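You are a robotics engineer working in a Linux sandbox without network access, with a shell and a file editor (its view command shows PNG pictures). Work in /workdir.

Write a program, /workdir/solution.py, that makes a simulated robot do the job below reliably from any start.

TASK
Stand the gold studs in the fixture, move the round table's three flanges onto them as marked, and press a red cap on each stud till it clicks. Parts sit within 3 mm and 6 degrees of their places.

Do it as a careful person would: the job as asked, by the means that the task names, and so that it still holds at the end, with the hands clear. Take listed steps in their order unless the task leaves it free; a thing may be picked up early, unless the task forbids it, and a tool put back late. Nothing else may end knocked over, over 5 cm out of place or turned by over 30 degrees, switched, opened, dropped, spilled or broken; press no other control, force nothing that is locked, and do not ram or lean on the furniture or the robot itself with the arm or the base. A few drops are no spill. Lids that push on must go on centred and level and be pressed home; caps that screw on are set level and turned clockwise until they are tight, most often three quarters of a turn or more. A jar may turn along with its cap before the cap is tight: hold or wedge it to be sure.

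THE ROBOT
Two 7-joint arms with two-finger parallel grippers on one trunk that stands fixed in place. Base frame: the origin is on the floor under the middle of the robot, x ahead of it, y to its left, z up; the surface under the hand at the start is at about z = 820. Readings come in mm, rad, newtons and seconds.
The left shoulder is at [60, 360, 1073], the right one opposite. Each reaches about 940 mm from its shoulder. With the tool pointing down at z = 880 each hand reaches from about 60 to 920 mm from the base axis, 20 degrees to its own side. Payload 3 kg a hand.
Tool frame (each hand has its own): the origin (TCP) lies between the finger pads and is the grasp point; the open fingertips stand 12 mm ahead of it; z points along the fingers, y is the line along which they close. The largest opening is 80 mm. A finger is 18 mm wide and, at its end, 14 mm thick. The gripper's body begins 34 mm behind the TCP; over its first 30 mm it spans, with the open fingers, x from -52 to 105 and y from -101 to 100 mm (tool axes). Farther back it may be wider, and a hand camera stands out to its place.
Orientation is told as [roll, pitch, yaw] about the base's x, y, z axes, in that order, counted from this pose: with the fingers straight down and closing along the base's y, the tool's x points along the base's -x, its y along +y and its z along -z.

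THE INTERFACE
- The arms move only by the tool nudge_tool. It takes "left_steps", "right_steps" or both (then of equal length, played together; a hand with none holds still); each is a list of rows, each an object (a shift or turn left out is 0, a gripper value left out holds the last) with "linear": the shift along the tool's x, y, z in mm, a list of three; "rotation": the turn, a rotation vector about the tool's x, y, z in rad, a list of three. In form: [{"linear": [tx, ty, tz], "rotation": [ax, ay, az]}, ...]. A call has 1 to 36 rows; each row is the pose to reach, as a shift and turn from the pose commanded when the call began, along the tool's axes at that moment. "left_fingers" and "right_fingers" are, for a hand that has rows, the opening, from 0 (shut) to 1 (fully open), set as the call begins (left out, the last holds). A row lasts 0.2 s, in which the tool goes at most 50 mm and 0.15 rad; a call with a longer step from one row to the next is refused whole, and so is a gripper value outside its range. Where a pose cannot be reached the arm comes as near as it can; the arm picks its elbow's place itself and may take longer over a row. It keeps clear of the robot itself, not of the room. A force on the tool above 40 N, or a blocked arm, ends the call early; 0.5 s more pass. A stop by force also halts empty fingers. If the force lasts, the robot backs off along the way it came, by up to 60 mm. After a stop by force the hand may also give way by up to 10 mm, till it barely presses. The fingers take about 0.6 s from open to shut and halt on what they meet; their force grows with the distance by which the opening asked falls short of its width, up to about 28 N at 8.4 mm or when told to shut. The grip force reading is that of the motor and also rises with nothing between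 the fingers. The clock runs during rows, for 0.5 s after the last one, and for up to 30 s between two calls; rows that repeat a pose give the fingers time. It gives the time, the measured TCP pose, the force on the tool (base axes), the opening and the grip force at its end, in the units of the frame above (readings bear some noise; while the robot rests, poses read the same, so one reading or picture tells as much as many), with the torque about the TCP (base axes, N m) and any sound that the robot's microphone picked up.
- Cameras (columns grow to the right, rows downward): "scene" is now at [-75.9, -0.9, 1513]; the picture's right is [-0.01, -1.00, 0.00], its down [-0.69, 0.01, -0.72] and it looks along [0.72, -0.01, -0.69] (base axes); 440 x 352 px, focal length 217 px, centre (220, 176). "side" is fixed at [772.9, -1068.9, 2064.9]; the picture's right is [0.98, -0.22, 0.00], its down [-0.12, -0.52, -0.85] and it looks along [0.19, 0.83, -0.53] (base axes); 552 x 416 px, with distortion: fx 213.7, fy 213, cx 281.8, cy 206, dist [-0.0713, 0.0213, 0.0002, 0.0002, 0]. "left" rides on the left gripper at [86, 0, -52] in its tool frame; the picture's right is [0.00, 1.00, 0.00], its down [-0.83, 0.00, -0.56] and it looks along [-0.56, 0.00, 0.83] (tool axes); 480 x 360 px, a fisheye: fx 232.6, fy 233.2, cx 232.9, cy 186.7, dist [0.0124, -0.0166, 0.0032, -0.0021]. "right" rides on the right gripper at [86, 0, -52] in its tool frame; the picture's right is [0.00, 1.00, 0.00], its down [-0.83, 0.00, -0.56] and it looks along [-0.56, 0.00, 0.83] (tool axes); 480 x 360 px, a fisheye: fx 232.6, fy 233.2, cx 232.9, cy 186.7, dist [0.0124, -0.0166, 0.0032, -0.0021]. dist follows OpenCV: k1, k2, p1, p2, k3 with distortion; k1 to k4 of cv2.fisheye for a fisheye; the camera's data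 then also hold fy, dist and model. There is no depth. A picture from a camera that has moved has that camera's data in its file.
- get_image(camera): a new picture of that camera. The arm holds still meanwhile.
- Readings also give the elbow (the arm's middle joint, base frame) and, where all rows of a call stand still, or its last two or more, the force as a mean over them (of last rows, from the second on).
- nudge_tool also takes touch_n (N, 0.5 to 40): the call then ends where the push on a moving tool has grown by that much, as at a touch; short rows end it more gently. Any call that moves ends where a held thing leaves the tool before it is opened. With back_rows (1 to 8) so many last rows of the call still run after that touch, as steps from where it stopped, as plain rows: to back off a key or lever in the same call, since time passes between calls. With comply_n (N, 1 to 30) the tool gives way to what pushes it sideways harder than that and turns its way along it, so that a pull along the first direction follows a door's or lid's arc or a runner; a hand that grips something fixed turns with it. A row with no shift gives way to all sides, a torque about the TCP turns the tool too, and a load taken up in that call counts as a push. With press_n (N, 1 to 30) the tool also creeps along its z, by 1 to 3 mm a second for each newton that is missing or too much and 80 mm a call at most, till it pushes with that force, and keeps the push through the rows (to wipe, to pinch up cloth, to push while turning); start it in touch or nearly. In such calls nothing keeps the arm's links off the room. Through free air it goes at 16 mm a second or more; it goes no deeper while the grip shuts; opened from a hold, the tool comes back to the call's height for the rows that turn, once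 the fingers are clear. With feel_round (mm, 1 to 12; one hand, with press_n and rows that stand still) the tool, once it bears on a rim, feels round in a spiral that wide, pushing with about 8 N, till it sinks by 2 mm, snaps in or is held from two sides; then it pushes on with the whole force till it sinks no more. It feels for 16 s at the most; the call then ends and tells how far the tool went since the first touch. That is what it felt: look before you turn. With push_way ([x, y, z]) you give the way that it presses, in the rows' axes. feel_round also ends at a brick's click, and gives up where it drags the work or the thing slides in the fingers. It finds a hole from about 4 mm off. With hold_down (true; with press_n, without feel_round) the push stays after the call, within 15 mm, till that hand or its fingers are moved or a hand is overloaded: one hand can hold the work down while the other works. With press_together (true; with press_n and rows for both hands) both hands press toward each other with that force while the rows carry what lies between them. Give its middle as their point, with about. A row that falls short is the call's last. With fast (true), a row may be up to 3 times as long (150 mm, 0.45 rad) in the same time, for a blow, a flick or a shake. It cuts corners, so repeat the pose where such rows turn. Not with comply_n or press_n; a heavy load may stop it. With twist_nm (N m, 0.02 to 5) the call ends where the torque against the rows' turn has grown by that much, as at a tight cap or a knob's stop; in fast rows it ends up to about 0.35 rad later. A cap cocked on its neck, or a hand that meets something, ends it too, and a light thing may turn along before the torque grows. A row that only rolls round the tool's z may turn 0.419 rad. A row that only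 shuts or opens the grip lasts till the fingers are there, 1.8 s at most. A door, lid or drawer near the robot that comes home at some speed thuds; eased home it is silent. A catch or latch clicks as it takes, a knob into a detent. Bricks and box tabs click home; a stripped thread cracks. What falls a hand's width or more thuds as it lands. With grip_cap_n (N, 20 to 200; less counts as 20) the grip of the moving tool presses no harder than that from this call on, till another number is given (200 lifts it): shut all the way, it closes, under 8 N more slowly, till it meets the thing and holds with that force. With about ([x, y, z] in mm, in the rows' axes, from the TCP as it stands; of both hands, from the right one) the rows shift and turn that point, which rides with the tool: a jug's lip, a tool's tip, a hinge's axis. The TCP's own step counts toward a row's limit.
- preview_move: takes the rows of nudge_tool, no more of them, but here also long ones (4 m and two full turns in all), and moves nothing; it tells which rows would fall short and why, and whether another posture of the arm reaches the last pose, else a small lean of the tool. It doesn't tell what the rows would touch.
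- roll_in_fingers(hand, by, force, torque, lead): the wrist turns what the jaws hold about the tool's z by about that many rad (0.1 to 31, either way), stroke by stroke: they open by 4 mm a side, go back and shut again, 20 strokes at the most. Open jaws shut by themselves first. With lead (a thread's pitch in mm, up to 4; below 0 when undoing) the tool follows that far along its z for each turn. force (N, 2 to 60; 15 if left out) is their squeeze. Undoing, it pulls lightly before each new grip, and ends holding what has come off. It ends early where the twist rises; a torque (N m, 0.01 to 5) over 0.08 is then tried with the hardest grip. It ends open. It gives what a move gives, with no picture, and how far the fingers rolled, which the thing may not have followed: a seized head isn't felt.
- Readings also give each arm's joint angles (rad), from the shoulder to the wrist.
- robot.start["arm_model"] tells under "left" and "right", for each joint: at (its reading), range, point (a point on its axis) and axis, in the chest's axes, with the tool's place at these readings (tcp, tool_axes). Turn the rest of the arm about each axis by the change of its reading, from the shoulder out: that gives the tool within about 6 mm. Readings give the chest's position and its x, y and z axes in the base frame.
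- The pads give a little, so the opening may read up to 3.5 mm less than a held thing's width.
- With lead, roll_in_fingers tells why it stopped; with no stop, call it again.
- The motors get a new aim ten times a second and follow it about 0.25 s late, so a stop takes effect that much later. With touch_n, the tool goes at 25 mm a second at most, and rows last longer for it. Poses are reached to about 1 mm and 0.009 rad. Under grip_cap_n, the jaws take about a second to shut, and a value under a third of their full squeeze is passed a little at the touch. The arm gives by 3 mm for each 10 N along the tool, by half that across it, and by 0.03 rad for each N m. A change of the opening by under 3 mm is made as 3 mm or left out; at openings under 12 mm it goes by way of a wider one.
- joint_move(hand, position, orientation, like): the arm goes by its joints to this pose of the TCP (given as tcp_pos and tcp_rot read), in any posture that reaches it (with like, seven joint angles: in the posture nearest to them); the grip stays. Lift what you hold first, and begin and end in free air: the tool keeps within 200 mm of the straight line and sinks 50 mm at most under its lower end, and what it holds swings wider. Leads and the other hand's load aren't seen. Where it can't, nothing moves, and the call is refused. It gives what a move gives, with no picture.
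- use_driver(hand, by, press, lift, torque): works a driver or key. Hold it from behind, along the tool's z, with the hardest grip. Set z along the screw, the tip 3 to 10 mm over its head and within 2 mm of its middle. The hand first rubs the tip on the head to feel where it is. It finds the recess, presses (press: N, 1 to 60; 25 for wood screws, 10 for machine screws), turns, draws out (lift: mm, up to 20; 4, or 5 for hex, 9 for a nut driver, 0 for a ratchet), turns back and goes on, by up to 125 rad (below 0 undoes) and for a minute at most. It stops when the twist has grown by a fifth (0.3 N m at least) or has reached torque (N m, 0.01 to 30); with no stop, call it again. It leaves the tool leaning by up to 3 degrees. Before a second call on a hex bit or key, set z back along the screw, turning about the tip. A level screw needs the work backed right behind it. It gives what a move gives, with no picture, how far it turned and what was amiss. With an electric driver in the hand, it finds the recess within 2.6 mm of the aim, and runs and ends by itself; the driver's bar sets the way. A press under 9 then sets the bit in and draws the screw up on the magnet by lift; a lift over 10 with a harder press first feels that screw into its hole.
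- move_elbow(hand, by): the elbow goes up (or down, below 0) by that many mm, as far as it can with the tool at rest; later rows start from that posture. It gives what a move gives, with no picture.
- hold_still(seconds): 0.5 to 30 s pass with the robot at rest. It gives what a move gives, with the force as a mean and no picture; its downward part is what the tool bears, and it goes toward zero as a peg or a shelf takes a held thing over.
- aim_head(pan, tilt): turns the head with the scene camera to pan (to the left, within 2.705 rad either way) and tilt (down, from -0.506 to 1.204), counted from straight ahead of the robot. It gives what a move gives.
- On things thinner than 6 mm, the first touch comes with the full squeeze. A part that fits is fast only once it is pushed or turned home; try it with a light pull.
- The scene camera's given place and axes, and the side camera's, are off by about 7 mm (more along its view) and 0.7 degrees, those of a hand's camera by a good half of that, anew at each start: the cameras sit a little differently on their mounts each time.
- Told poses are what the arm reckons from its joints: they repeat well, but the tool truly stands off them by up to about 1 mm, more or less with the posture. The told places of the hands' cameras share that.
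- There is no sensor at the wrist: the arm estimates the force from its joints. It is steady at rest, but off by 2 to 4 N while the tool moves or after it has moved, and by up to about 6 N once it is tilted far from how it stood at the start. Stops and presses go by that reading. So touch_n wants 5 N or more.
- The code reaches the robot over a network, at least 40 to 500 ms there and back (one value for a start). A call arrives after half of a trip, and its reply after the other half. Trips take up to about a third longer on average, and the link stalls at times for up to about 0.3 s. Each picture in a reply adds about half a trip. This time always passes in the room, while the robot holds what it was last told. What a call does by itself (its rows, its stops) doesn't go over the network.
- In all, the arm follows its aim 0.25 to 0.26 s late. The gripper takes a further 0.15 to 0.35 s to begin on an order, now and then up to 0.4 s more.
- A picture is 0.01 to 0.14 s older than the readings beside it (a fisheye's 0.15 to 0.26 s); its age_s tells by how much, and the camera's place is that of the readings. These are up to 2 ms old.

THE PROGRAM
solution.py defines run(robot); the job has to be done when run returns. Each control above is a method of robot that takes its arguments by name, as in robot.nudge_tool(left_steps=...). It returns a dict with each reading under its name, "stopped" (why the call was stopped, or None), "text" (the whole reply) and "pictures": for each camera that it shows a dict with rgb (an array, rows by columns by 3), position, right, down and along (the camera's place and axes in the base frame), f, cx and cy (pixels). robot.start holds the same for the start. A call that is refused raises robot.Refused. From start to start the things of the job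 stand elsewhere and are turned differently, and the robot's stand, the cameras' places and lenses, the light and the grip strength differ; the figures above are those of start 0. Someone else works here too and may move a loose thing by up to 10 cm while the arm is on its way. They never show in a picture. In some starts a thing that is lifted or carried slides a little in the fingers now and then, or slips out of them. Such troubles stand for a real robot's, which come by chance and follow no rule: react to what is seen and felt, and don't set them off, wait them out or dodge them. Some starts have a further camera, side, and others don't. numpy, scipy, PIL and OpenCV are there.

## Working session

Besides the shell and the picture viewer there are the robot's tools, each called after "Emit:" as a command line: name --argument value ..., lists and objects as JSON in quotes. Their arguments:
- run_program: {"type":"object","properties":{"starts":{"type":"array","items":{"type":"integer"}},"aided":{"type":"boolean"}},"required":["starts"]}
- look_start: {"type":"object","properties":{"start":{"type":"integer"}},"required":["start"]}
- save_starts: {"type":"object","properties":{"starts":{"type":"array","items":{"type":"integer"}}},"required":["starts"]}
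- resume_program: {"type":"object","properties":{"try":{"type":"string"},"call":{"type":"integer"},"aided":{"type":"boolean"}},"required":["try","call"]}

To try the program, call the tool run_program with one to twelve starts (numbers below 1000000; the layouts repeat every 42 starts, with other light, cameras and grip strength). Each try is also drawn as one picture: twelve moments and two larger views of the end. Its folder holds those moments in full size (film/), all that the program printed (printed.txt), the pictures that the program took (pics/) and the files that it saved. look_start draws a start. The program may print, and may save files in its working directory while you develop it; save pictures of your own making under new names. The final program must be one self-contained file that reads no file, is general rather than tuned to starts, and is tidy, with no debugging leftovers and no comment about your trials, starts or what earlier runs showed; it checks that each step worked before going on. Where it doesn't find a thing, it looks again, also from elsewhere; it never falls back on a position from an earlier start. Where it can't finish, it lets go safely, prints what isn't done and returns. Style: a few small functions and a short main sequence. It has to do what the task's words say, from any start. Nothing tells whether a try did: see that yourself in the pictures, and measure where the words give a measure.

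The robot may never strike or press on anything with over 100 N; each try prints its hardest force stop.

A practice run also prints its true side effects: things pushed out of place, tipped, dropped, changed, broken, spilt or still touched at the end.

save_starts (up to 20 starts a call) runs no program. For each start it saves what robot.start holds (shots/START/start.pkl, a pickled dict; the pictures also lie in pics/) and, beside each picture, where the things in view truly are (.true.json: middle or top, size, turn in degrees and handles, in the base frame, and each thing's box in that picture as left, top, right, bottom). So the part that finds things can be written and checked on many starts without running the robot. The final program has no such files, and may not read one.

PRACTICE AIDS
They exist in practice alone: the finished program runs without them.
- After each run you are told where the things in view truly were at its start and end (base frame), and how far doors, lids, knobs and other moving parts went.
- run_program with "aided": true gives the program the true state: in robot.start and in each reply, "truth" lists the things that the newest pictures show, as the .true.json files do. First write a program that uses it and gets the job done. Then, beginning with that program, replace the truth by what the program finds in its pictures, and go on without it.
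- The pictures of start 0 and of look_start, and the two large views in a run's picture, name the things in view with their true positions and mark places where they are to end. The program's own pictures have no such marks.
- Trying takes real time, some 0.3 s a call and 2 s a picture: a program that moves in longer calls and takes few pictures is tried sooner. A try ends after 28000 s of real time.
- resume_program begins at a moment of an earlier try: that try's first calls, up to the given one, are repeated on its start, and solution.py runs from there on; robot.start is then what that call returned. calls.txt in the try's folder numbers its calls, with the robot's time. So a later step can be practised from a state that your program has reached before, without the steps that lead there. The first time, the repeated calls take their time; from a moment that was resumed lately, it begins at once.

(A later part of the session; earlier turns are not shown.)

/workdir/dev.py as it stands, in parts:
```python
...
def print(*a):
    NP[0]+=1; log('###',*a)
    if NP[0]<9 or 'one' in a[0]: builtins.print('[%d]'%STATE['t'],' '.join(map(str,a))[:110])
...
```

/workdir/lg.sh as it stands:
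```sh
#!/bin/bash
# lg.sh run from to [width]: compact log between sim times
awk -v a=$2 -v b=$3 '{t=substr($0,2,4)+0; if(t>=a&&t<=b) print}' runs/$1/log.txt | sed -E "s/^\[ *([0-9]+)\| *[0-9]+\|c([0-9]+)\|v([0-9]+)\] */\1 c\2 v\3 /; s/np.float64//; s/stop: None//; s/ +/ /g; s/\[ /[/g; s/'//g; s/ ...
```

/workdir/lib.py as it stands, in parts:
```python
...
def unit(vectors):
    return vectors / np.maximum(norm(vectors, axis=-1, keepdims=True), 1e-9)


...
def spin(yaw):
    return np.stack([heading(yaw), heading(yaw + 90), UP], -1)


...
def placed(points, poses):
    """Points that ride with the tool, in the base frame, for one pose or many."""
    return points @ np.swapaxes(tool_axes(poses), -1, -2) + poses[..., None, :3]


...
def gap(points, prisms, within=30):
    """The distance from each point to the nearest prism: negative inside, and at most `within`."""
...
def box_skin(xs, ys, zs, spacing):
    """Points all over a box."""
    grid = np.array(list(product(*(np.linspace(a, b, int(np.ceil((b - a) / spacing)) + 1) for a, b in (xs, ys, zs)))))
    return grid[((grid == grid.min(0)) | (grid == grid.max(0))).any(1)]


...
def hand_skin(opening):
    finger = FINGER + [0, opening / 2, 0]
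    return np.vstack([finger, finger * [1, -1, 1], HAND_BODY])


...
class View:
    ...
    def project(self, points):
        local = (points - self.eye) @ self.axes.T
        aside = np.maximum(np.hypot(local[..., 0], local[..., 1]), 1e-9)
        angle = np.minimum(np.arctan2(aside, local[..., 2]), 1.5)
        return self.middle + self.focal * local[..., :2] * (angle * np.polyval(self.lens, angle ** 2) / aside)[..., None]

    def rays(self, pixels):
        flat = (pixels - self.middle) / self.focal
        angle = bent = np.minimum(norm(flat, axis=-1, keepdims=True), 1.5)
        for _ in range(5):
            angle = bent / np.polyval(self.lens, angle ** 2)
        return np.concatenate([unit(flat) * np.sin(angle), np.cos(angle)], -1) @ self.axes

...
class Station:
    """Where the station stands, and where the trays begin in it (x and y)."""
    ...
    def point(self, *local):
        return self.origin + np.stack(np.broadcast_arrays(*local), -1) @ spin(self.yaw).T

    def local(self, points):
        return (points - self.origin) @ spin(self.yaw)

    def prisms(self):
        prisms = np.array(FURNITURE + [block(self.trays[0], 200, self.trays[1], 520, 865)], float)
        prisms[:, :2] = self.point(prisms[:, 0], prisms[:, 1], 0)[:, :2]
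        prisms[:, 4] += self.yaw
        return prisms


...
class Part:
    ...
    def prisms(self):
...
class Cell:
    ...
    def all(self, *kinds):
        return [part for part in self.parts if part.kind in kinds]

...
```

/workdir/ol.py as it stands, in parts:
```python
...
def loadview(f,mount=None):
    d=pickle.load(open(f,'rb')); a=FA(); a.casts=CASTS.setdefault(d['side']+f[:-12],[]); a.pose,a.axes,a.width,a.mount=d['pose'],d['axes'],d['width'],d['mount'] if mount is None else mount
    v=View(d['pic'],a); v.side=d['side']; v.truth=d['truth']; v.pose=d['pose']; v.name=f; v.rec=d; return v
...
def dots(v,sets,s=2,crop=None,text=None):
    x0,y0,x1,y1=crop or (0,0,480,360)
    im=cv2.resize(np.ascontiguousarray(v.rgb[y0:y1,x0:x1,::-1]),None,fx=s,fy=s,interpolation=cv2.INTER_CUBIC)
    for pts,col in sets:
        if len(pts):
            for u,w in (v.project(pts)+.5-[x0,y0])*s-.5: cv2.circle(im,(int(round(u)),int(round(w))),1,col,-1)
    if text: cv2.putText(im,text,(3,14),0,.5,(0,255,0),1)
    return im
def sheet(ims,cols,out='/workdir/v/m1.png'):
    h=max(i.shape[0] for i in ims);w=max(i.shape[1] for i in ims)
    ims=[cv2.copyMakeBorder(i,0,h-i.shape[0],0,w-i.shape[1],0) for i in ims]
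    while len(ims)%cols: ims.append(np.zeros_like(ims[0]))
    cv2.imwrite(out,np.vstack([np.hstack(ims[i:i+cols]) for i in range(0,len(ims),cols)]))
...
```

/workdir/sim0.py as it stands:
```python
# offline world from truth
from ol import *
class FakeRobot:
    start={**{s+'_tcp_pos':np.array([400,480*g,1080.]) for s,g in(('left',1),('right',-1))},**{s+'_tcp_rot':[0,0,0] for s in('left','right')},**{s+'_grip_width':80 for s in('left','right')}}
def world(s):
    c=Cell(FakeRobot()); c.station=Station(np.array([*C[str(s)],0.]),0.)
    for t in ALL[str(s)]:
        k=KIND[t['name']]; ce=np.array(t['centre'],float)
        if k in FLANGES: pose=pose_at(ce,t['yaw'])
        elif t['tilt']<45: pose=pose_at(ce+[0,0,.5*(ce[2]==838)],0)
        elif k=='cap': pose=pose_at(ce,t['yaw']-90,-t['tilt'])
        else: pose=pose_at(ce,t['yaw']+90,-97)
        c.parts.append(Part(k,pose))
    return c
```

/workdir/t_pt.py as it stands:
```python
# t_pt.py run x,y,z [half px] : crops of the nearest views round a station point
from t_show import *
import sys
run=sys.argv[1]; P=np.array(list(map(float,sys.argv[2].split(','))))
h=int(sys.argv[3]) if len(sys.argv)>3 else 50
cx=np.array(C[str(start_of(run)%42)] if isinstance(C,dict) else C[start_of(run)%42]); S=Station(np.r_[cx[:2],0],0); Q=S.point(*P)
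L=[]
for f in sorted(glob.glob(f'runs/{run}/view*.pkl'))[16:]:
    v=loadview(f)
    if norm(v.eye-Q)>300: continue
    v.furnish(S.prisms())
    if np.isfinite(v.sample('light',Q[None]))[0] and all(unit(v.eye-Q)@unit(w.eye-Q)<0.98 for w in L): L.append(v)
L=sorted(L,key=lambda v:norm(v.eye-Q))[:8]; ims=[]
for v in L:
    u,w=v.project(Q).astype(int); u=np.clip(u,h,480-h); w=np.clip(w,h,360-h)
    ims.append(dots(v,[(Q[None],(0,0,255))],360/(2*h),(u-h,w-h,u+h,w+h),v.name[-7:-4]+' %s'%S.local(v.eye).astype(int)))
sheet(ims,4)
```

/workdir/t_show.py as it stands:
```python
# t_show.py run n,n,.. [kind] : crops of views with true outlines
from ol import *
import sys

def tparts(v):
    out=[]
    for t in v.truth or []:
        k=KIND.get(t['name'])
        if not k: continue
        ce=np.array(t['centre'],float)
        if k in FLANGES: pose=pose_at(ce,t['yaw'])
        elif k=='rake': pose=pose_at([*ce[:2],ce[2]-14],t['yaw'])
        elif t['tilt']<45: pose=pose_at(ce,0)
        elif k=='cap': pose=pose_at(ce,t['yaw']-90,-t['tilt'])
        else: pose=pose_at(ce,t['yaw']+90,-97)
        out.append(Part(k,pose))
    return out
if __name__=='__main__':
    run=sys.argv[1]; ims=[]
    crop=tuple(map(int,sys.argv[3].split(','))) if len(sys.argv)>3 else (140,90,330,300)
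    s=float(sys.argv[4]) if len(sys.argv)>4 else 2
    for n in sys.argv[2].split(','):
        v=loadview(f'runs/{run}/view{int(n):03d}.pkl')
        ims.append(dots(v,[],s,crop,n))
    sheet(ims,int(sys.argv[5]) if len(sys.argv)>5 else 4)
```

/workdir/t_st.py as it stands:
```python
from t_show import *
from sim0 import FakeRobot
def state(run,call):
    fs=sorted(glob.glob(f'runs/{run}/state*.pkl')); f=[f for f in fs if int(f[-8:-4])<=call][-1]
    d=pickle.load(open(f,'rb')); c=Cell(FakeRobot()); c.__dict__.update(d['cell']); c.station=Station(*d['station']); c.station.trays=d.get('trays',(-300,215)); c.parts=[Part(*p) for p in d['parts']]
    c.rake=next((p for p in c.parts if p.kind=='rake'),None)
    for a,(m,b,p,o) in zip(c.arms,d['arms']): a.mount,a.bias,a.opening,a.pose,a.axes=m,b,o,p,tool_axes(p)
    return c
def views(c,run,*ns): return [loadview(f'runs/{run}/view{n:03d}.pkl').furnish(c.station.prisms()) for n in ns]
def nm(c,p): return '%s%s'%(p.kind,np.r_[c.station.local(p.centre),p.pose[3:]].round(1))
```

```bash
cd /workdir && for r in 208 198 184; do grep -B3 -A1 "passed its limit" runs/034_start$r/log.txt | sed -E "s/^\[ *([0-9]+)\| *[0-9]+\|c([0-9]+)\|v([0-9]+)\] */$r \1 c\2 v\3 /; s/ +/ /g; s/\[ /[/g; s/stop: None//; s/stopped in row//; s/the force on the tool//" | cut -c1-210; done; grep -h "SHORT" runs/034_start209/log.txt runs/034_start206/log.txt | cut -c1-260 | tail -12
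```

```text
208 1269 c705 v102 nudge l {'left_fingers': 0.0} @ [-386.3 -260.3 844.1] F [-1.5 1.3 3.6] w 9.0  
208 1274 c708 v102 sweep left [-254.6 -134.2 862.5 -142. 35. 0. ] [-180.4 -107.1 862.5 -142. 35. 0. ] [-165.4 -101.6 855.5 -142. 35. 0. ] [-158.4 -140.9 855.5 -142. 35. 0. ] rise 0.0 grip [14.8 32. 36.3 134.8 -
208 1276 c709 v102 nudge l {'touch_n': 9} @ [-255.1 -134.2 862.9] F [0.8 -0.3 -0.7] w 9.0  
208 1279 c710 v102 nudge l {'touch_n': 9} @ [-215.2 -120.4 862.1] F [0. 4. -1.7] w 9.0 stop:  11 (left hand):  passed its limit 
208 1280 c711 v102 nudge l {'touch_n': 9} @ [-211.3 -118.3 862.9] F [0.3 3.2 0.4] w 9.0 stop:  3 (left hand):  passed its limit a 
208 1283 c713 v102 set_aside left 
198 1724 c1106 v138 nudge l {'left_fingers': 0.0} @ [-429.1 -257. 841.1] F [-0.2 -2.5 1. ] w 13.1  
198 1736 c1111 v138 nudge l {'touch_n': 6} @ [-240.4 71.4 870. ] F [-0.1 -0.6 3.6] w 13.1  
198 1737 c1112 v138 nudge l {'press_n': 20} @ [-239.7 71.2 868.5] F [-3.5 0.8 18.3] w 13.1  snap 
198 1740 c1113 v138 nudge l {'left_fingers': 0.35} @ [-240.3 72.3 858.2] F [0.3 0.3 2.1] w 28.1 stop:  1 (left hand):  passed its limit a 
198 1741 c1114 v138 cap_stud cap[-429.1 -146.4 832. 450.1 0. ] 
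184 869 c498 v73 grasp left cap[-110. -198.4 832.8 258.6 -90. ] [762. 32.4 841.8 -138.9 6. 0. ] 26.0 
184 873 c499 v73 nudge l {'touch_n': 7} @ [-103.1 -192.3 841.2] F [1.4 -1.3 2.6] w 40.7  
184 874 c500 v73 nudge l {'left_fingers': 0.0} @ [-101.7 -189.3 842.6] F [-0.6 4. 4.1] w 20.0  
184 876 c501 v73 nudge l {} @ [-99.8 -186.8 845.3] F [4.7 2.1 3. ] w 0.0 stop:  4 (left hand):  passed its limit a 
184 876 c501 v73 SHORT left at [765.4 38. 845.3 -135.1 8. 0. ] goal [761.7 31.9 883.4 -138.9 5.8 0. ] rows 4 from [763. 34.6 852.8 -137.7 6.8 0. ] joints [0.24, 1.0, 0.34, 1.16, -0.49, 1.0, -1.68] time_s: 875.5
184 877 c502 v73 nudge l {} @ [-100.4 -188.2 846. ] F [4.5 1.3 -4.3] w 19.1 stop:  4 (left hand):  passed its limit a 
184 877 c502 v73 SHORT left at [764.8 36.6 846. -134.8 7.7 0. ] goal [761.7 31.9 883.4 -138.9 5.8 0. ] rows 4 from [764.5 36.5 854.8 -136.1 7.5 0. ] joints [0.24, 1.01, 0.34, 1.14, -0.48, 1.01, -1.68] time_s: 8
[1413|1569|c865|v120]  SHORT left at [ 575.2  175.   888.6 -180.2    0.1    0. ] goal [ 575.8  174.4  892.8 -180.2   -0.1    0. ] rows 4 from [ 575.2  174.6  863.9 -180.2    0.1    0. ] joints [-0.66, 0.51, 1.01, 2.2, -0.65, 0.77, -2.36] time_s: 1413.2
[1479|1613|c904|v124]  SHORT left at [574.4 424.9 887.6   0.1   0.    0. ] goal [574.4 425.3 892.    0.1   0.1   0. ] rows 4 from [574.8 425.1 863.5   0.1   0.    0. ] joints [-0.22, 0.21, 0.09, 2.34, -0.04, 0.6, -0.1] time_s: 1479.2
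[1546|1659|c947|v129]  SHORT left at [574.2 300.6 888.1  -0.3  -0.1   0. ] goal [574.8 300.1 892.6  -0.2  -0.4   0. ] rows 4 from [575.4 299.9 863.7   0.1  -0.2   0. ] joints [0.28, 0.21, -0.16, 2.34, 0.06, 0.6, 0.07] time_s: 1546.0
[1706|1804|c1058|v148]  SHORT left at [574.8 379.3 888.8  59.8   0.5   0. ] goal [575.1 379.5 897.7  59.9   0.3   0. ] rows 3 from [575.1 379.4 877.8  59.9   0.    0. ] joints [0.08, 0.2, -0.11, 2.34, 0.05, 0.61, 0.97] time_s: 1706.4
[1801|1902|c1130|v161]  SHORT left at [445.6 297.5 883.9 -73.2  -0.    0. ] goal [574.8 345.5 898.7 -90.    0.    0. ] rows 22 from [391.2 131.8 883.5 -35.6  -0.2   0. ] joints [0.52, -0.09, -0.37, 2.75, -0.07, 0.48, -1.07] time_s: 1800.7
[2094|2204|c1320|v190]  SHORT left at [572.6 254.4 894.3  59.4  -0.1   0. ] goal [574.  253.9 899.1  60.   -0.3   0. ] rows 1 from [574.  253.9 899.1  60.   -0.3   0. ] joints [0.62, 0.22, -0.41, 2.32, 0.15, 0.62, 1.13] time_s: 2094.2
[2175|2290|c1378|v200]  SHORT left at [573.5 254.7 890.1  59.8  -0.2   0. ] goal [574.7 254.1 899.5  59.8  -0.2   0. ] rows 3 from [575.4 253.9 878.8  60.1  -0.1   0. ] joints [0.39, 0.22, -0.18, 2.32, 0.06, 0.61, 1.2] time_s: 2175.3
[ 599| 933|c364|v56]  SHORT left at [ 833.4   80.3  838.8 -134.9   15.9    0. ] goal [ 832.4   78.3  842.7 -134.9   16.     0. ] rows 3 from [ 831.7   98.2  844.4 -134.9   15.9    0. ] joints [0.26, 1.25, 0.32, 0.71, -0.62, 1.13, -1.75] time_s: 598.8
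[2130|2973|c1221|v176]  SHORT left at [676.3 474.7 887.6  -0.1   0.2   0. ] goal [675.7 474.7 892.2  -0.1   0.3   0. ] rows 4 from [676.1 474.4 863.5  -0.1  -0.    0. ] joints [-0.55, 0.5, 0.39, 1.91, -0.26, 0.78, -0.02] time_s: 2130.3
[2187|3020|c1259|v180]  SHORT left at [676.1 225.2 887.4  -0.3   0.3   0. ] goal [676.  224.2 892.7  -0.4   0.3   0. ] rows 4 from [675.3 224.  863.9  -0.   -0.1   0. ] joints [-0.27, 0.55, 0.52, 1.89, -0.36, 0.8, 0.44] time_s: 2187.4
[2258|3095|c1303|v185]  SHORT left at [676.  349.2 887.7   0.2  -0.    0. ] goal [676.1 349.4 892.9   0.1  -0.2   0. ] rows 4 from [675.7 349.2 863.6  -0.2  -0.    0. ] joints [0.08, 0.44, -0.06, 1.97, 0.04, 0.74, -0.0] time_s: 2257.9
[2363|3231|c1359|v193]  SHORT left at [675.  428.2 893.5  60.8   0.3   0. ] goal [677.1 429.2 898.6  60.    0.1   0. ] rows 1 from [677.1 429.2 898.6  60.    0.1   0. ] joints [0.08, 0.45, -0.2, 1.95, 0.13, 0.77, 0.87] time_s: 2362.6
```

```bash
cd /workdir && grep -h -A1 "'press_n': 20" runs/034_*/log.txt | grep fingers | sed -E 's/.*@ \[ *[-0-9.]+ +[-0-9.]+ +([0-9]+).*/\1/' | sort | uniq -c | tr '\n' ' '; echo; for r in runs/034_*; do grep -n "touch_n': [79]}.*stopped" $r/log.txt | sed -E "s/^[0-9]+:\[ *([0-9]+)\| *[0-9]+\|c([0-9]+)\|v([0-9]+)\] */${r: -3} \1 c\2 v\3 /; s/ +/ /g; s/\[ /[/g; s/stop: .*//"; done | head -70
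```

```text
      4 857       9 858      13 859       9 860      14 861       2 862       1 866       5 867       8 868       1 869 
182 952 c585 v84 nudge r {'touch_n': 9} @ [-130.9 -202.3 845.8] F [0. -0.6 1.9] w 80.0 
182 2440 c1665 v263 nudge l {'touch_n': 7} @ [-198. -151.4 847.5] F [0.3 -0.3 0.7] w 20.3 
182 2442 c1666 v263 nudge l {'touch_n': 7} @ [-198.5 -151.9 847.7] F [-1.6 -0.3 1.1] w 20.3 
185 459 c259 v41 nudge r {'touch_n': 7} @ [-244.1 -366.8 845.2] F [-0.2 -0.5 1.3] w 27.8 
198 1174 c755 v92 nudge r {'touch_n': 7} @ [-116.4 -172.3 873.4] F [0.9 -0.6 -1.2] w 23.7 
198 1176 c756 v92 nudge r {'touch_n': 7} @ [-110.6 -169.7 862.2] F [-0.1 0.2 -0.5] w 23.7 
199 685 c454 v71 nudge r {'touch_n': 7} @ [-34.1 -329.1 865.8] F [-0.5 0.2 0.1] w 41.3 
199 686 c455 v71 nudge r {'touch_n': 7} @ [-34.2 -329.1 865.7] F [-0.2 0. -0.1] w 41.3 
206 1378 c772 v114 nudge l {'touch_n': 9} @ [-37.3 -281.8 861.5] F [-6.8 2.7 -4. ] w 8.8 
208 1279 c710 v102 nudge l {'touch_n': 9} @ [-215.2 -120.4 862.1] F [0. 4. -1.7] w 9.0 
208 1280 c711 v102 nudge l {'touch_n': 9} @ [-211.3 -118.3 862.9] F [0.3 3.2 0.4] w 9.0 
```

```bash
cd /workdir && ./lg.sh 034_start198 1165 1180 200 | grep -E "grasp|nudge|confirm"; ./lg.sh 034_start199 680 687 200 | grep -E "grasp|nudge|confirm"; ./lg.sh 034_start206 1370 1380 250 | grep -E "sweep|nudge";  ./lg.sh 034_start182 945 953 250 | grep -E "sweep|nudge"; grep -E "grasp|sweep" runs/034_start209/log.txt | sed -E "s/^\[ *([0-9]+)\| *[0-9]+\|c([0-9]+)\|v([0-9]+)\] */\1 /; s/ +/ /g; s/\[ /[/g; s/\.[0-9]*//g" | grep -E "\[-(1[0-9][0-9]|2[0-9][0-9]) -(1[0-9][0-9]|2[0-9][0-9]) " | cut -c1-170
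```

```text
1169 c751 v91 nudge r {f: (0.31)} @ [-120.8 -179.6 934.4] F [-1.1 -1.1 -1.2] w 23.7 
1172 c754 v92 confirm stud[-100.5 -161.1 838.5 0. 0. ] sup 0.00 0.00 err [-0.6 -1.7 0.5] tyaw -97.0 tilt 0
1172 c754 v92 grasp right stud[-100.5 -161.1 838.5 0. 0. ] [808.3 -41.9 850.3 220. 30. 0. ] 10.0 
1174 c755 v92 nudge r {touch_n: 7} @ [-116.4 -172.3 873.4] F [0.9 -0.6 -1.2] w 23.7 stop: stopped in row 6 (right hand): the force on the tool changed by as muc 
1176 c756 v92 nudge r {touch_n: 7} @ [-110.6 -169.7 862.2] F [-0.1 0.2 -0.5] w 23.7 stop: stopped in row 6 (right hand): the force on the tool changed by as muc 
681 c450 v70 nudge r {f: (0.51)} @ [-33.8 -331.4 922.9] F [-0.3 0.8 0.3] w 41.3 
683 c453 v71 confirm cap[-33.1 -329.9 827. 102.2 -90. ] sup 0.53 0.71 err [-2. -0.2 0. ] tyaw -167.0 tilt 90
683 c453 v71 grasp right cap[-33.1 -329.9 827. 102.2 -90. ] [829.1 -5.4 835.9 186.9 17. 0. ] 26.0 
685 c454 v71 nudge r {touch_n: 7} @ [-34.1 -329.1 865.8] F [-0.5 0.2 0.1] w 41.3 stop: stopped in row 5 (right hand): the force on the tool changed by as muc 
686 c455 v71 nudge r {touch_n: 7} @ [-34.2 -329.1 865.7] F [-0.2 0. -0.1] w 41.3 stop: stopped in row 3 (right hand): the force on the tool changed by as muc 
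1373 c769 v114 sweep left [-65.4 -292.8 862.5 -170. 35. 0. ] [-37.2 -282.5 862.5 -170. 35. 0. ] [-37.2 -282.5 855.5 -170. 35. 0. ] [-68.7 -277. 855.5 -170. 35. 0. ] rise 0.0 grip [-2.7 -44.6 24.1 74.7 -35.1 0. ]
1375 c770 v114 nudge l {touch_n: 9} @ [-65.4 -292.6 861.7] F [-3.6 1.4 -2. ] w 8.8 
1376 c771 v114 nudge l {touch_n: 9} @ [-37.7 -282.4 862.6] F [-3.7 1.2 -2. ] w 8.8 
1378 c772 v114 nudge l {touch_n: 9} @ [-37.3 -281.8 861.5] F [-6.8 2.7 -4. ] w 8.8 stop: stopped in row 2 (left hand): the force on the tool changed by as much 
1380 c773 v114 nudge l {touch_n: 9} @ [-68.4 -277.8 857.1] F [-2.6 -0.5 -0.5] w 8.8 
947 c581 v83 nudge r {f: 1.0} @ [-130.6 -202.7 934.5] F [-0.1 0.1 1.5] w 80.0 
948 c584 v84 sweep right [-131.2 -202.8 844.5 50. 0. 0. ] [-125.3 -192.4 844.5 50. 0. 0. ] rise 10.5 grip 
952 c585 v84 nudge r {touch_n: 9} @ [-130.9 -202.3 845.8] F [0. -0.6 1.9] w 80.0 stop: stopped in row 10 (right hand): the force on the tool changed by as mu 
953 c586 v84 nudge r {touch_n: 9} @ [-124.8 -192.5 845.9] F [-1. -0.6 3.2] w 80.0 
385 grasp right cap[-256 -201 827 286 -90 ] [558 74 833 16 0 0 ] 26 
486 grasp right cap[-211 -150 832 270 -91 ] [600 125 841 164 38 0 ] 28 
636 sweep right [-241 -97 862 193 35 0 ] [-184 -76 862 193 35 0 ] [-184 -76 849 193 35 0 ] [-198 -114 849 193 35 0 ] rise 13 grip [16 32 36 -44 -35 0 ]
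677 grasp right cap[-159 -133 829 158 -94] [655 141 839 45 -12 0 ] 28 
787 sweep left [-286 -108 862 43 0 0 ] [-191 -108 862 43 0 0 ] [-191 -108 855 43 0 0 ] [-163 -156 855 43 0 0 ] rise 0 grip [-39 -22 21 150 0 0 ]
892 sweep left [-283 -135 862 -124 18 0 ] [-153 -135 862 -124 18 0 ] [-153 -135 849 -124 18 0 ] [-138 -153 849 -124 18 0 ] rise 0 grip [24 32 30 133 -18 0 ]
1034 sweep right [-267 -105 862 201 18 0 ] [-172 -105 862 201 18 0 ] [-172 -105 849 201 18 0 ] [-161 -135 849 201 18 0 ] rise 0 grip [31 23 31 -210 -17 0 ]
```

```bash
cd /workdir && cat > t_x.py <<'EOF'
from t_st import *
S=Station(np.zeros(3),0); P=S.prisms()
def near(name,pose,op):
    pts=placed(hand_skin(op),np.array(pose,float)); sk=hand_skin(op)
    out=[]
    for i,p in enumerate(P[1:],1):
        g=gap(pts,[p],12); k=g.argmin()
        if g[k]<6: out.append((round(float(g[k]),1),i,p[:2].round().tolist(),'pt',pts[k].round(1).tolist(),'tool',sk[k].round().tolist()))
    print(name); [print('   ',*o) for o in sorted(out)[:3]]
near('198a',[-116.4,-172.3,873.4,220,30,0],23.7); near('198b',[-110.6,-169.7,862.2,220,30,0],23.7)
near('208a',[-215.2,-120.4,862.1,-142,35,0],9); near('208b',[-211.3,-118.3,862.9,-142,35,0],9);near('208c',[-205,-116,862.5,-142,35,0],9)
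near('199',[-34.1,-329.1,865.8,186.9,17,0],41.3); near('206',[-37.3,-281.8,861.5,-170,35,0],8.8)
near('209a',[-211-4,-150,841,164,38,0],28); near('209b',[-138,-153,849,-124,18,0],9); near('209c',[-163,-156,855,43,0,0],9);near('209d',[-198,-114,849,193,35,0],9)
near('184',[-99.8,-186.8,845.3,-135,8,0],19)
EOF
python t_x.py; python t_pt.py 034_start208 -184,-223,878 35
```

```text
198a
    3.3 1 [0.0, 0.0] pt [-125.9, -146.5, 875.3] tool [9.0, -26.0, 3.0]
    3.8 34 [-184.0, -223.0] pt [-171.3, -212.3, 886.8] tool [-52.0, -5.0, -46.0]
    4.4 31 [-170.0, -250.0] pt [-108.7, -187.4, 862.0] tool [-9.0, 17.0, 8.0]
198b
    1.9 34 [-184.0, -223.0] pt [-169.3, -212.9, 884.1] tool [-52.0, -5.0, -55.0]
    3.1 1 [0.0, 0.0] pt [-125.9, -145.2, 873.8] tool [9.0, -29.0, -8.0]
    4.5 31 [-170.0, -250.0] pt [-110.1, -184.8, 860.3] tool [-9.0, 12.0, -3.0]
208a
    1.3 34 [-184.0, -223.0] pt [-181.6, -222.3, 884.3] tool [-17.0, 101.0, -39.0]
208b
    2.1 34 [-184.0, -223.0] pt [-177.7, -220.2, 885.1] tool [-17.0, 101.0, -39.0]
208c
    1.9 34 [-184.0, -223.0] pt [-171.4, -217.9, 884.7] tool [-17.0, 101.0, -39.0]
199
    2.8 41 [92.0, -375.0] pt [-17.8, -362.0, 856.5] tool [9.0, 35.0, 12.0]
206
    4.8 41 [92.0, -375.0] pt [-19.8, -297.4, 856.4] tool [9.0, 18.0, 12.0]
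209a
    1.0 30 [-240.0, 25.0] pt [-223.9, -162.0, 833.1] tool [-9.0, 14.0, 3.0]
    1.6 29 [-242.0, 25.0] pt [-210.6, -136.7, 825.6] tool [-9.0, -14.0, 12.0]
    4.8 31 [-170.0, -250.0] pt [-228.2, -183.9, 861.3] tool [10.0, 36.0, -18.0]
209b
    3.0 34 [-184.0, -223.0] pt [-171.3, -210.8, 885.6] tool [-52.0, 5.0, -55.0]
209c
209d
    3.6 34 [-184.0, -223.0] pt [-187.4, -215.2, 884.2] tool [10.0, 101.0, -36.0]
184
    0.4 31 [-170.0, -250.0] pt [-114.5, -188.1, 856.8] tool [-10.0, -10.0, -13.0]
    1.1 1 [0.0, 0.0] pt [-134.0, -136.2, 881.3] tool [16.0, -60.0, -34.0]
```

View /workdir/v/m1.png

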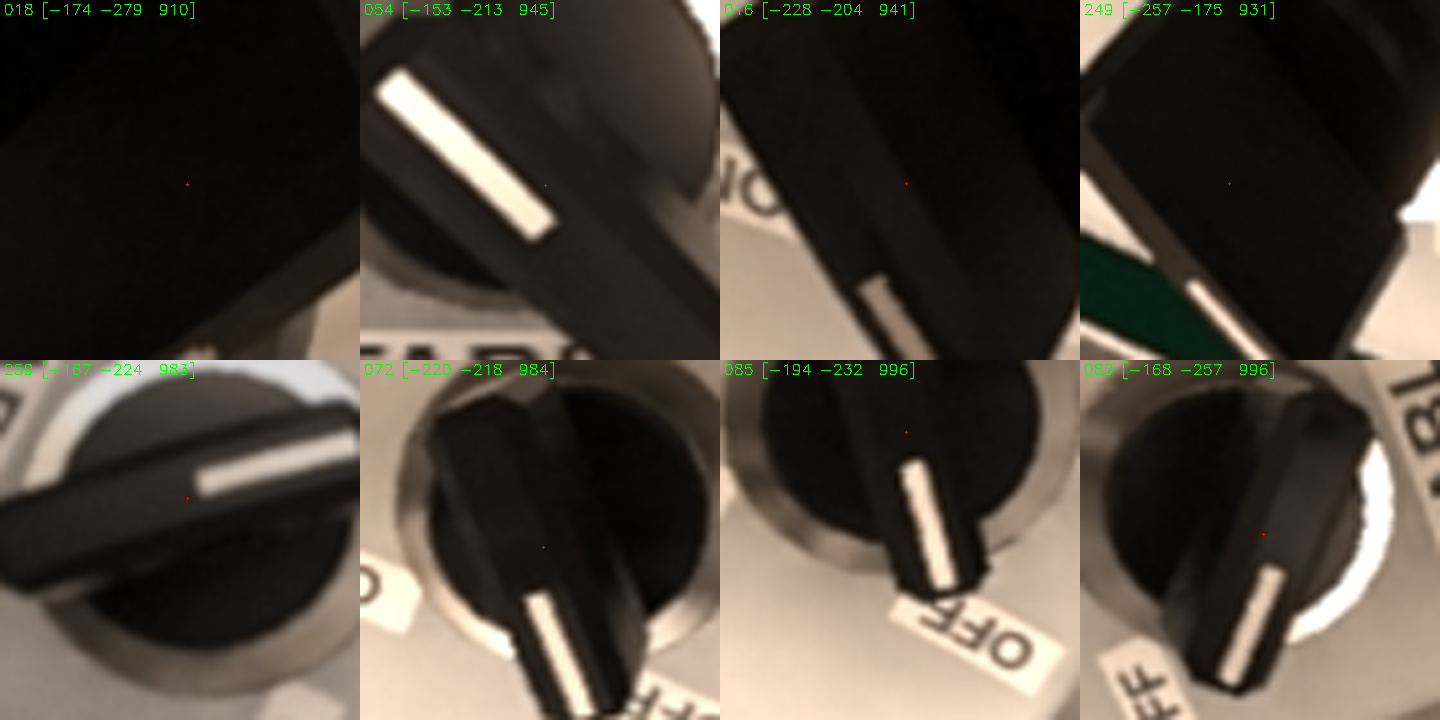

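```bash
cd /workdir && cat > t_x.py <<'EOF'
from t_st import *
run='034_start208'; c=state(run,1316); S=c.station
V=views(c,run,54,259,72,85,80,16,249)
Q=S.point(-184,-223,878)
px={54:(547-360,230),259:(203,485-360),72:(537-360,594-360),85:(912-720,462-360),80:(1272-1080,568-360)}
A=np.zeros((3,3)); b=np.zeros(3)
for v,(n,p) in zip(V,px.items()):
    u,w=v.project(Q).astype(int); h=35; u=np.clip(u,h,480-h); w=np.clip(w,h,360-h)
    d=v.rays(np.array([u-h,w-h])+(np.array(p)+.5)/(360/70)-.5); M=np.eye(3)-np.outer(d,d); A+=M; b+=M@v.eye
print(S.local(np.linalg.solve(A,b)))
ims=[]
for v in views(c,run,54,259,72,85,80,249):
    pts=np.vstack([box_skin((-16,16),(-4.5,4.5),(z,z),2)[:, :] for z in (884.5,)]); pts=pts[(abs(pts[:,0])>15.9)|(abs(pts[:,1])>4.4)]
    pts=S.point(*(pts@spin(45.).T+[-184,-223,0]).T)
    u,w=v.project(Q).astype(int); h=60; u=np.clip(u,h,480-h); w=np.clip(w,h,360-h)
    im=dots(v,[(pts,(0,0,255))],3,(u-h,w-h,u+h,w+h)); ims.append((255*(im/255.)**.5).astype(np.uint8))
sheet(ims,3)
EOF
python t_x.py
```

```text
[-182.46 -221.75  886.28]
```

View /workdir/v/m1.png

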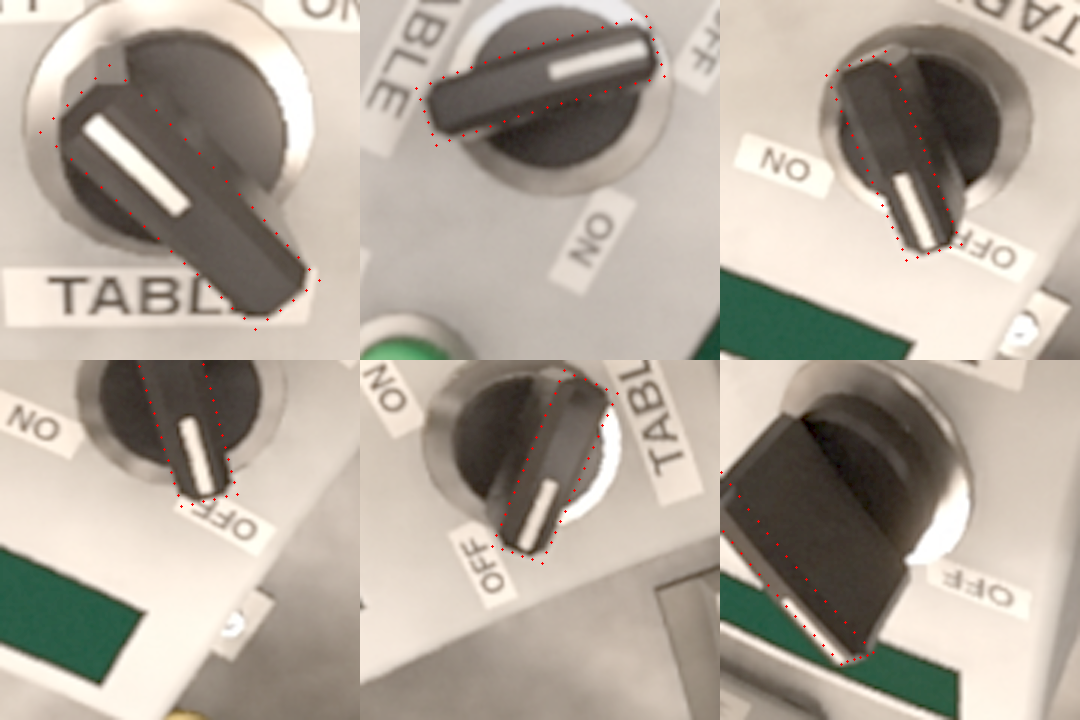

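```bash
cd /workdir && cat > t_x.py <<'EOF'
from t_st import *
ims=[]
for run in ('034_start199','034_start206'):
  c=state(run,400); S=c.station; Q=S.point(-15,-335,850); L=[]
  for f in sorted(glob.glob(f'runs/{run}/view*.pkl'))[16:125]:
    v=loadview(f)
    if norm(v.eye-Q)<230 and all(unit(v.eye-Q)@unit(w.eye-Q)<0.93 for w in L) and v.free[tuple(np.clip(v.project(Q).astype(int)[::-1],0,359))]: L.append(v)
  for v in L[:3]:
    y=np.arange(-470,-279,6.); pts=np.vstack([S.point(-15,y,856),S.point(-15,y,820),S.point(np.arange(-15,40,6.),-280,856),S.point(-15,-280,np.arange(820,856,4.))])
    u,w=v.project(Q).astype(int); h=90; u=np.clip(u,h,480-h); w=np.clip(w,h,360-h)
    ims.append(dots(v,[(pts,(0,0,255))],2.4,(u-h,w-h,u+h,w+h),'%s'%S.local(v.eye).astype(int)))
sheet(ims,3)
EOF
python t_x.py
```

```text
(no output)
```

View /workdir/v/m1.png

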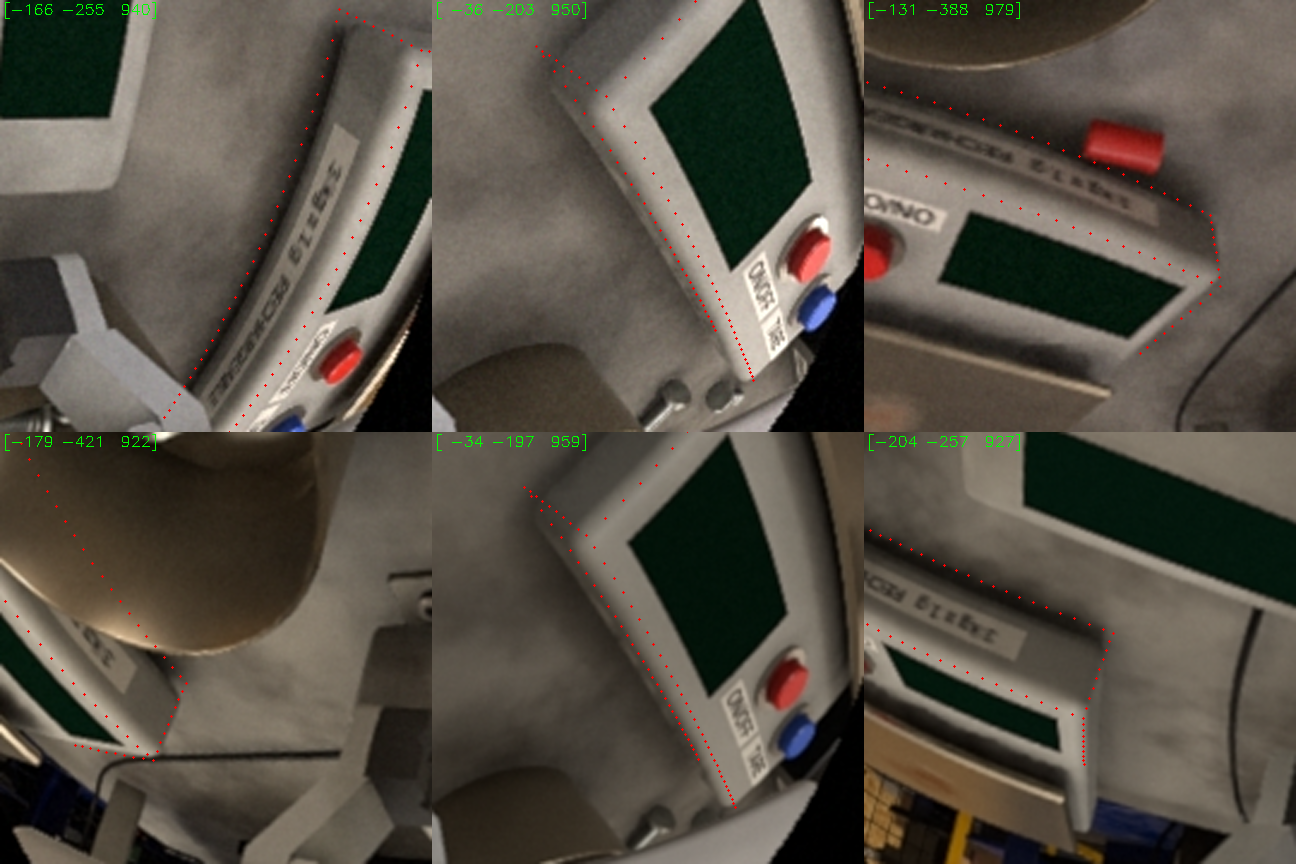

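```bash
cd /workdir && ./lg.sh 034_start209 1575 1593 170 | grep -v review; ./lg.sh 034_start209 1706 1746 170 | grep -E "confirm|grasp|touch|###"; grep -n "832. .* 180\. \]\|832\. .* 180\.[0-9]\]" runs/034_start209/log.txt | grep -v review | cut -c1-160 | head; grep -c "" runs/034_start209/log.txt; grep -h "confirm cap" runs/034_*/log.txt | sed -E 's/.*confirm cap\[(.*)\] sup.*tilt ([0-9]+).*/\1 \2/' | awk 'NF==6{p=$5<0?-$5:$5; m=(p<45)?"stand":(p>135)?"upside":"lying"; t=($6<45)?"stand":($6>135)?"upside":"lying"; print m,t}' | sort | uniq -c
```

```text
1578 c974 v135 nudge l {f: (0.36)} @ [-428.8 -389.9 928.1] F [1.3 0.7 0.2] w 28.4 
1580 c977 v136 confirm cap[-426.1 -390.9 832. 540.3 180. ] sup 1.00 0.91 err [1. 0.2 0. ] tyaw -112.0 tilt 180
1580 c977 v136 tidy cap[-426.1 -390.9 832. 540.3 180. ] 2.4 
1588 c982 v137 confirm cap[-427.8 -391.5 832. 540.3 180. ] sup 1.00 0.92 err [-0.7 -0.4 0. ] tyaw -112.0 tilt 180
1588 c982 v137 grasp left cap[-427.8 -391.5 832. 540.3 180. ] [388.3 -114.7 841.6 -120. -30. 0. ] 14.0 
1592 c983 v137 nudge l {touch_n: 7} @ [-427.6 -389.5 842.1] F [3. 0.6 0.2] w 28.4 
1593 c984 v137 nudge l {f: 0.0} @ [-427.1 -389.7 842.2] F [3.2 0.6 -0.1] w 13.0 
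1713 c1064 v149 confirm cap[-370.4 115.9 832. 180. 180. ] sup 1.00 0.93 err [0.4 1. 0. ] tyaw 128.0 tilt 180
1724 c1070 v150 confirm cap[-371.9 113.5 832. 180. 180. ] sup 1.00 0.90 err [-1.1 -1.4 0. ] tyaw 128.0 tilt 180
1729 c1075 v151 confirm cap[-371.9 113.3 832. 180. 180. ] sup 1.00 0.92 err [-1.1 -1.6 0. ] tyaw 128.0 tilt 180
1729 c1075 v151 grasp left cap[-371.9 113.3 832. 180. 180. ] [443.9 390.1 841.6 -120. -30. 0. ] 14.0 
1733 c1076 v151 nudge l {touch_n: 7} @ [-371.1 114.7 841.5] F [3. -0.7 0.1] w 28.1 
1742 c1081 v151 nudge l {touch_n: 6} @ [-425.8 327.9 836. ] F [0.5 -2.3 -2.8] w 13.0 
1746 c1085 v152 confirm cap[-431.4 334.3 832. 300.2 0. ] sup 1.00 0.77 err [-3.7 5.3 5. ] tyaw -148.0 tilt 90
1746 c1085 v152 ### Setback: a cap was out of the left hands reach
478:[1580|1688|c977|v136]  confirm cap[-426.1 -390.9  832.   540.3  180. ] sup 1.00 0.91 err [1.  0.2 0. ] tyaw -112.0 tilt 180
479:[1580|1688|c977|v136]  tidy  cap[-426.1 -390.9  832.   540.3  180. ] 2.4 
480:[1588|1694|c982|v137]   confirm cap[-427.8 -391.5  832.   540.3  180. ] sup 1.00 0.92 err [-0.7 -0.4  0. ] tyaw -112.0 tilt 180
481:[1588|1694|c982|v137]   grasp  left cap[-427.8 -391.5  832.   540.3  180. ] [ 388.3 -114.7  841.6 -120.   -30.     0. ] 14.0 
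517:[1713|1809|c1064|v149]  confirm cap[-370.4  115.9  832.   180.   180. ] sup 1.00 0.93 err [0.4 1.  0. ] tyaw 128.0 tilt 180
518:[1713|1809|c1064|v149]  tidy  cap[-370.4  115.9  832.   180.   180. ] 2.4 
519:[1724|1820|c1070|v150]   confirm cap[-371.9  113.5  832.   180.   180. ] sup 1.00 0.90 err [-1.1 -1.4  0. ] tyaw 128.0 tilt 180
520:[1729|1827|c1075|v151]   confirm cap[-371.9  113.3  832.   180.   180. ] sup 1.00 0.92 err [-1.1 -1.6  0. ] tyaw 128.0 tilt 180
521:[1729|1827|c1075|v151]   grasp  left cap[-371.9  113.3  832.   180.   180. ] [ 443.9  390.1  841.6 -120.   -30.     0. ] 14.0 
701
    493 lying lying
      7 lying stand
      5 stand lying
    149 stand stand
      1 stand upside
      5 upside upside
```

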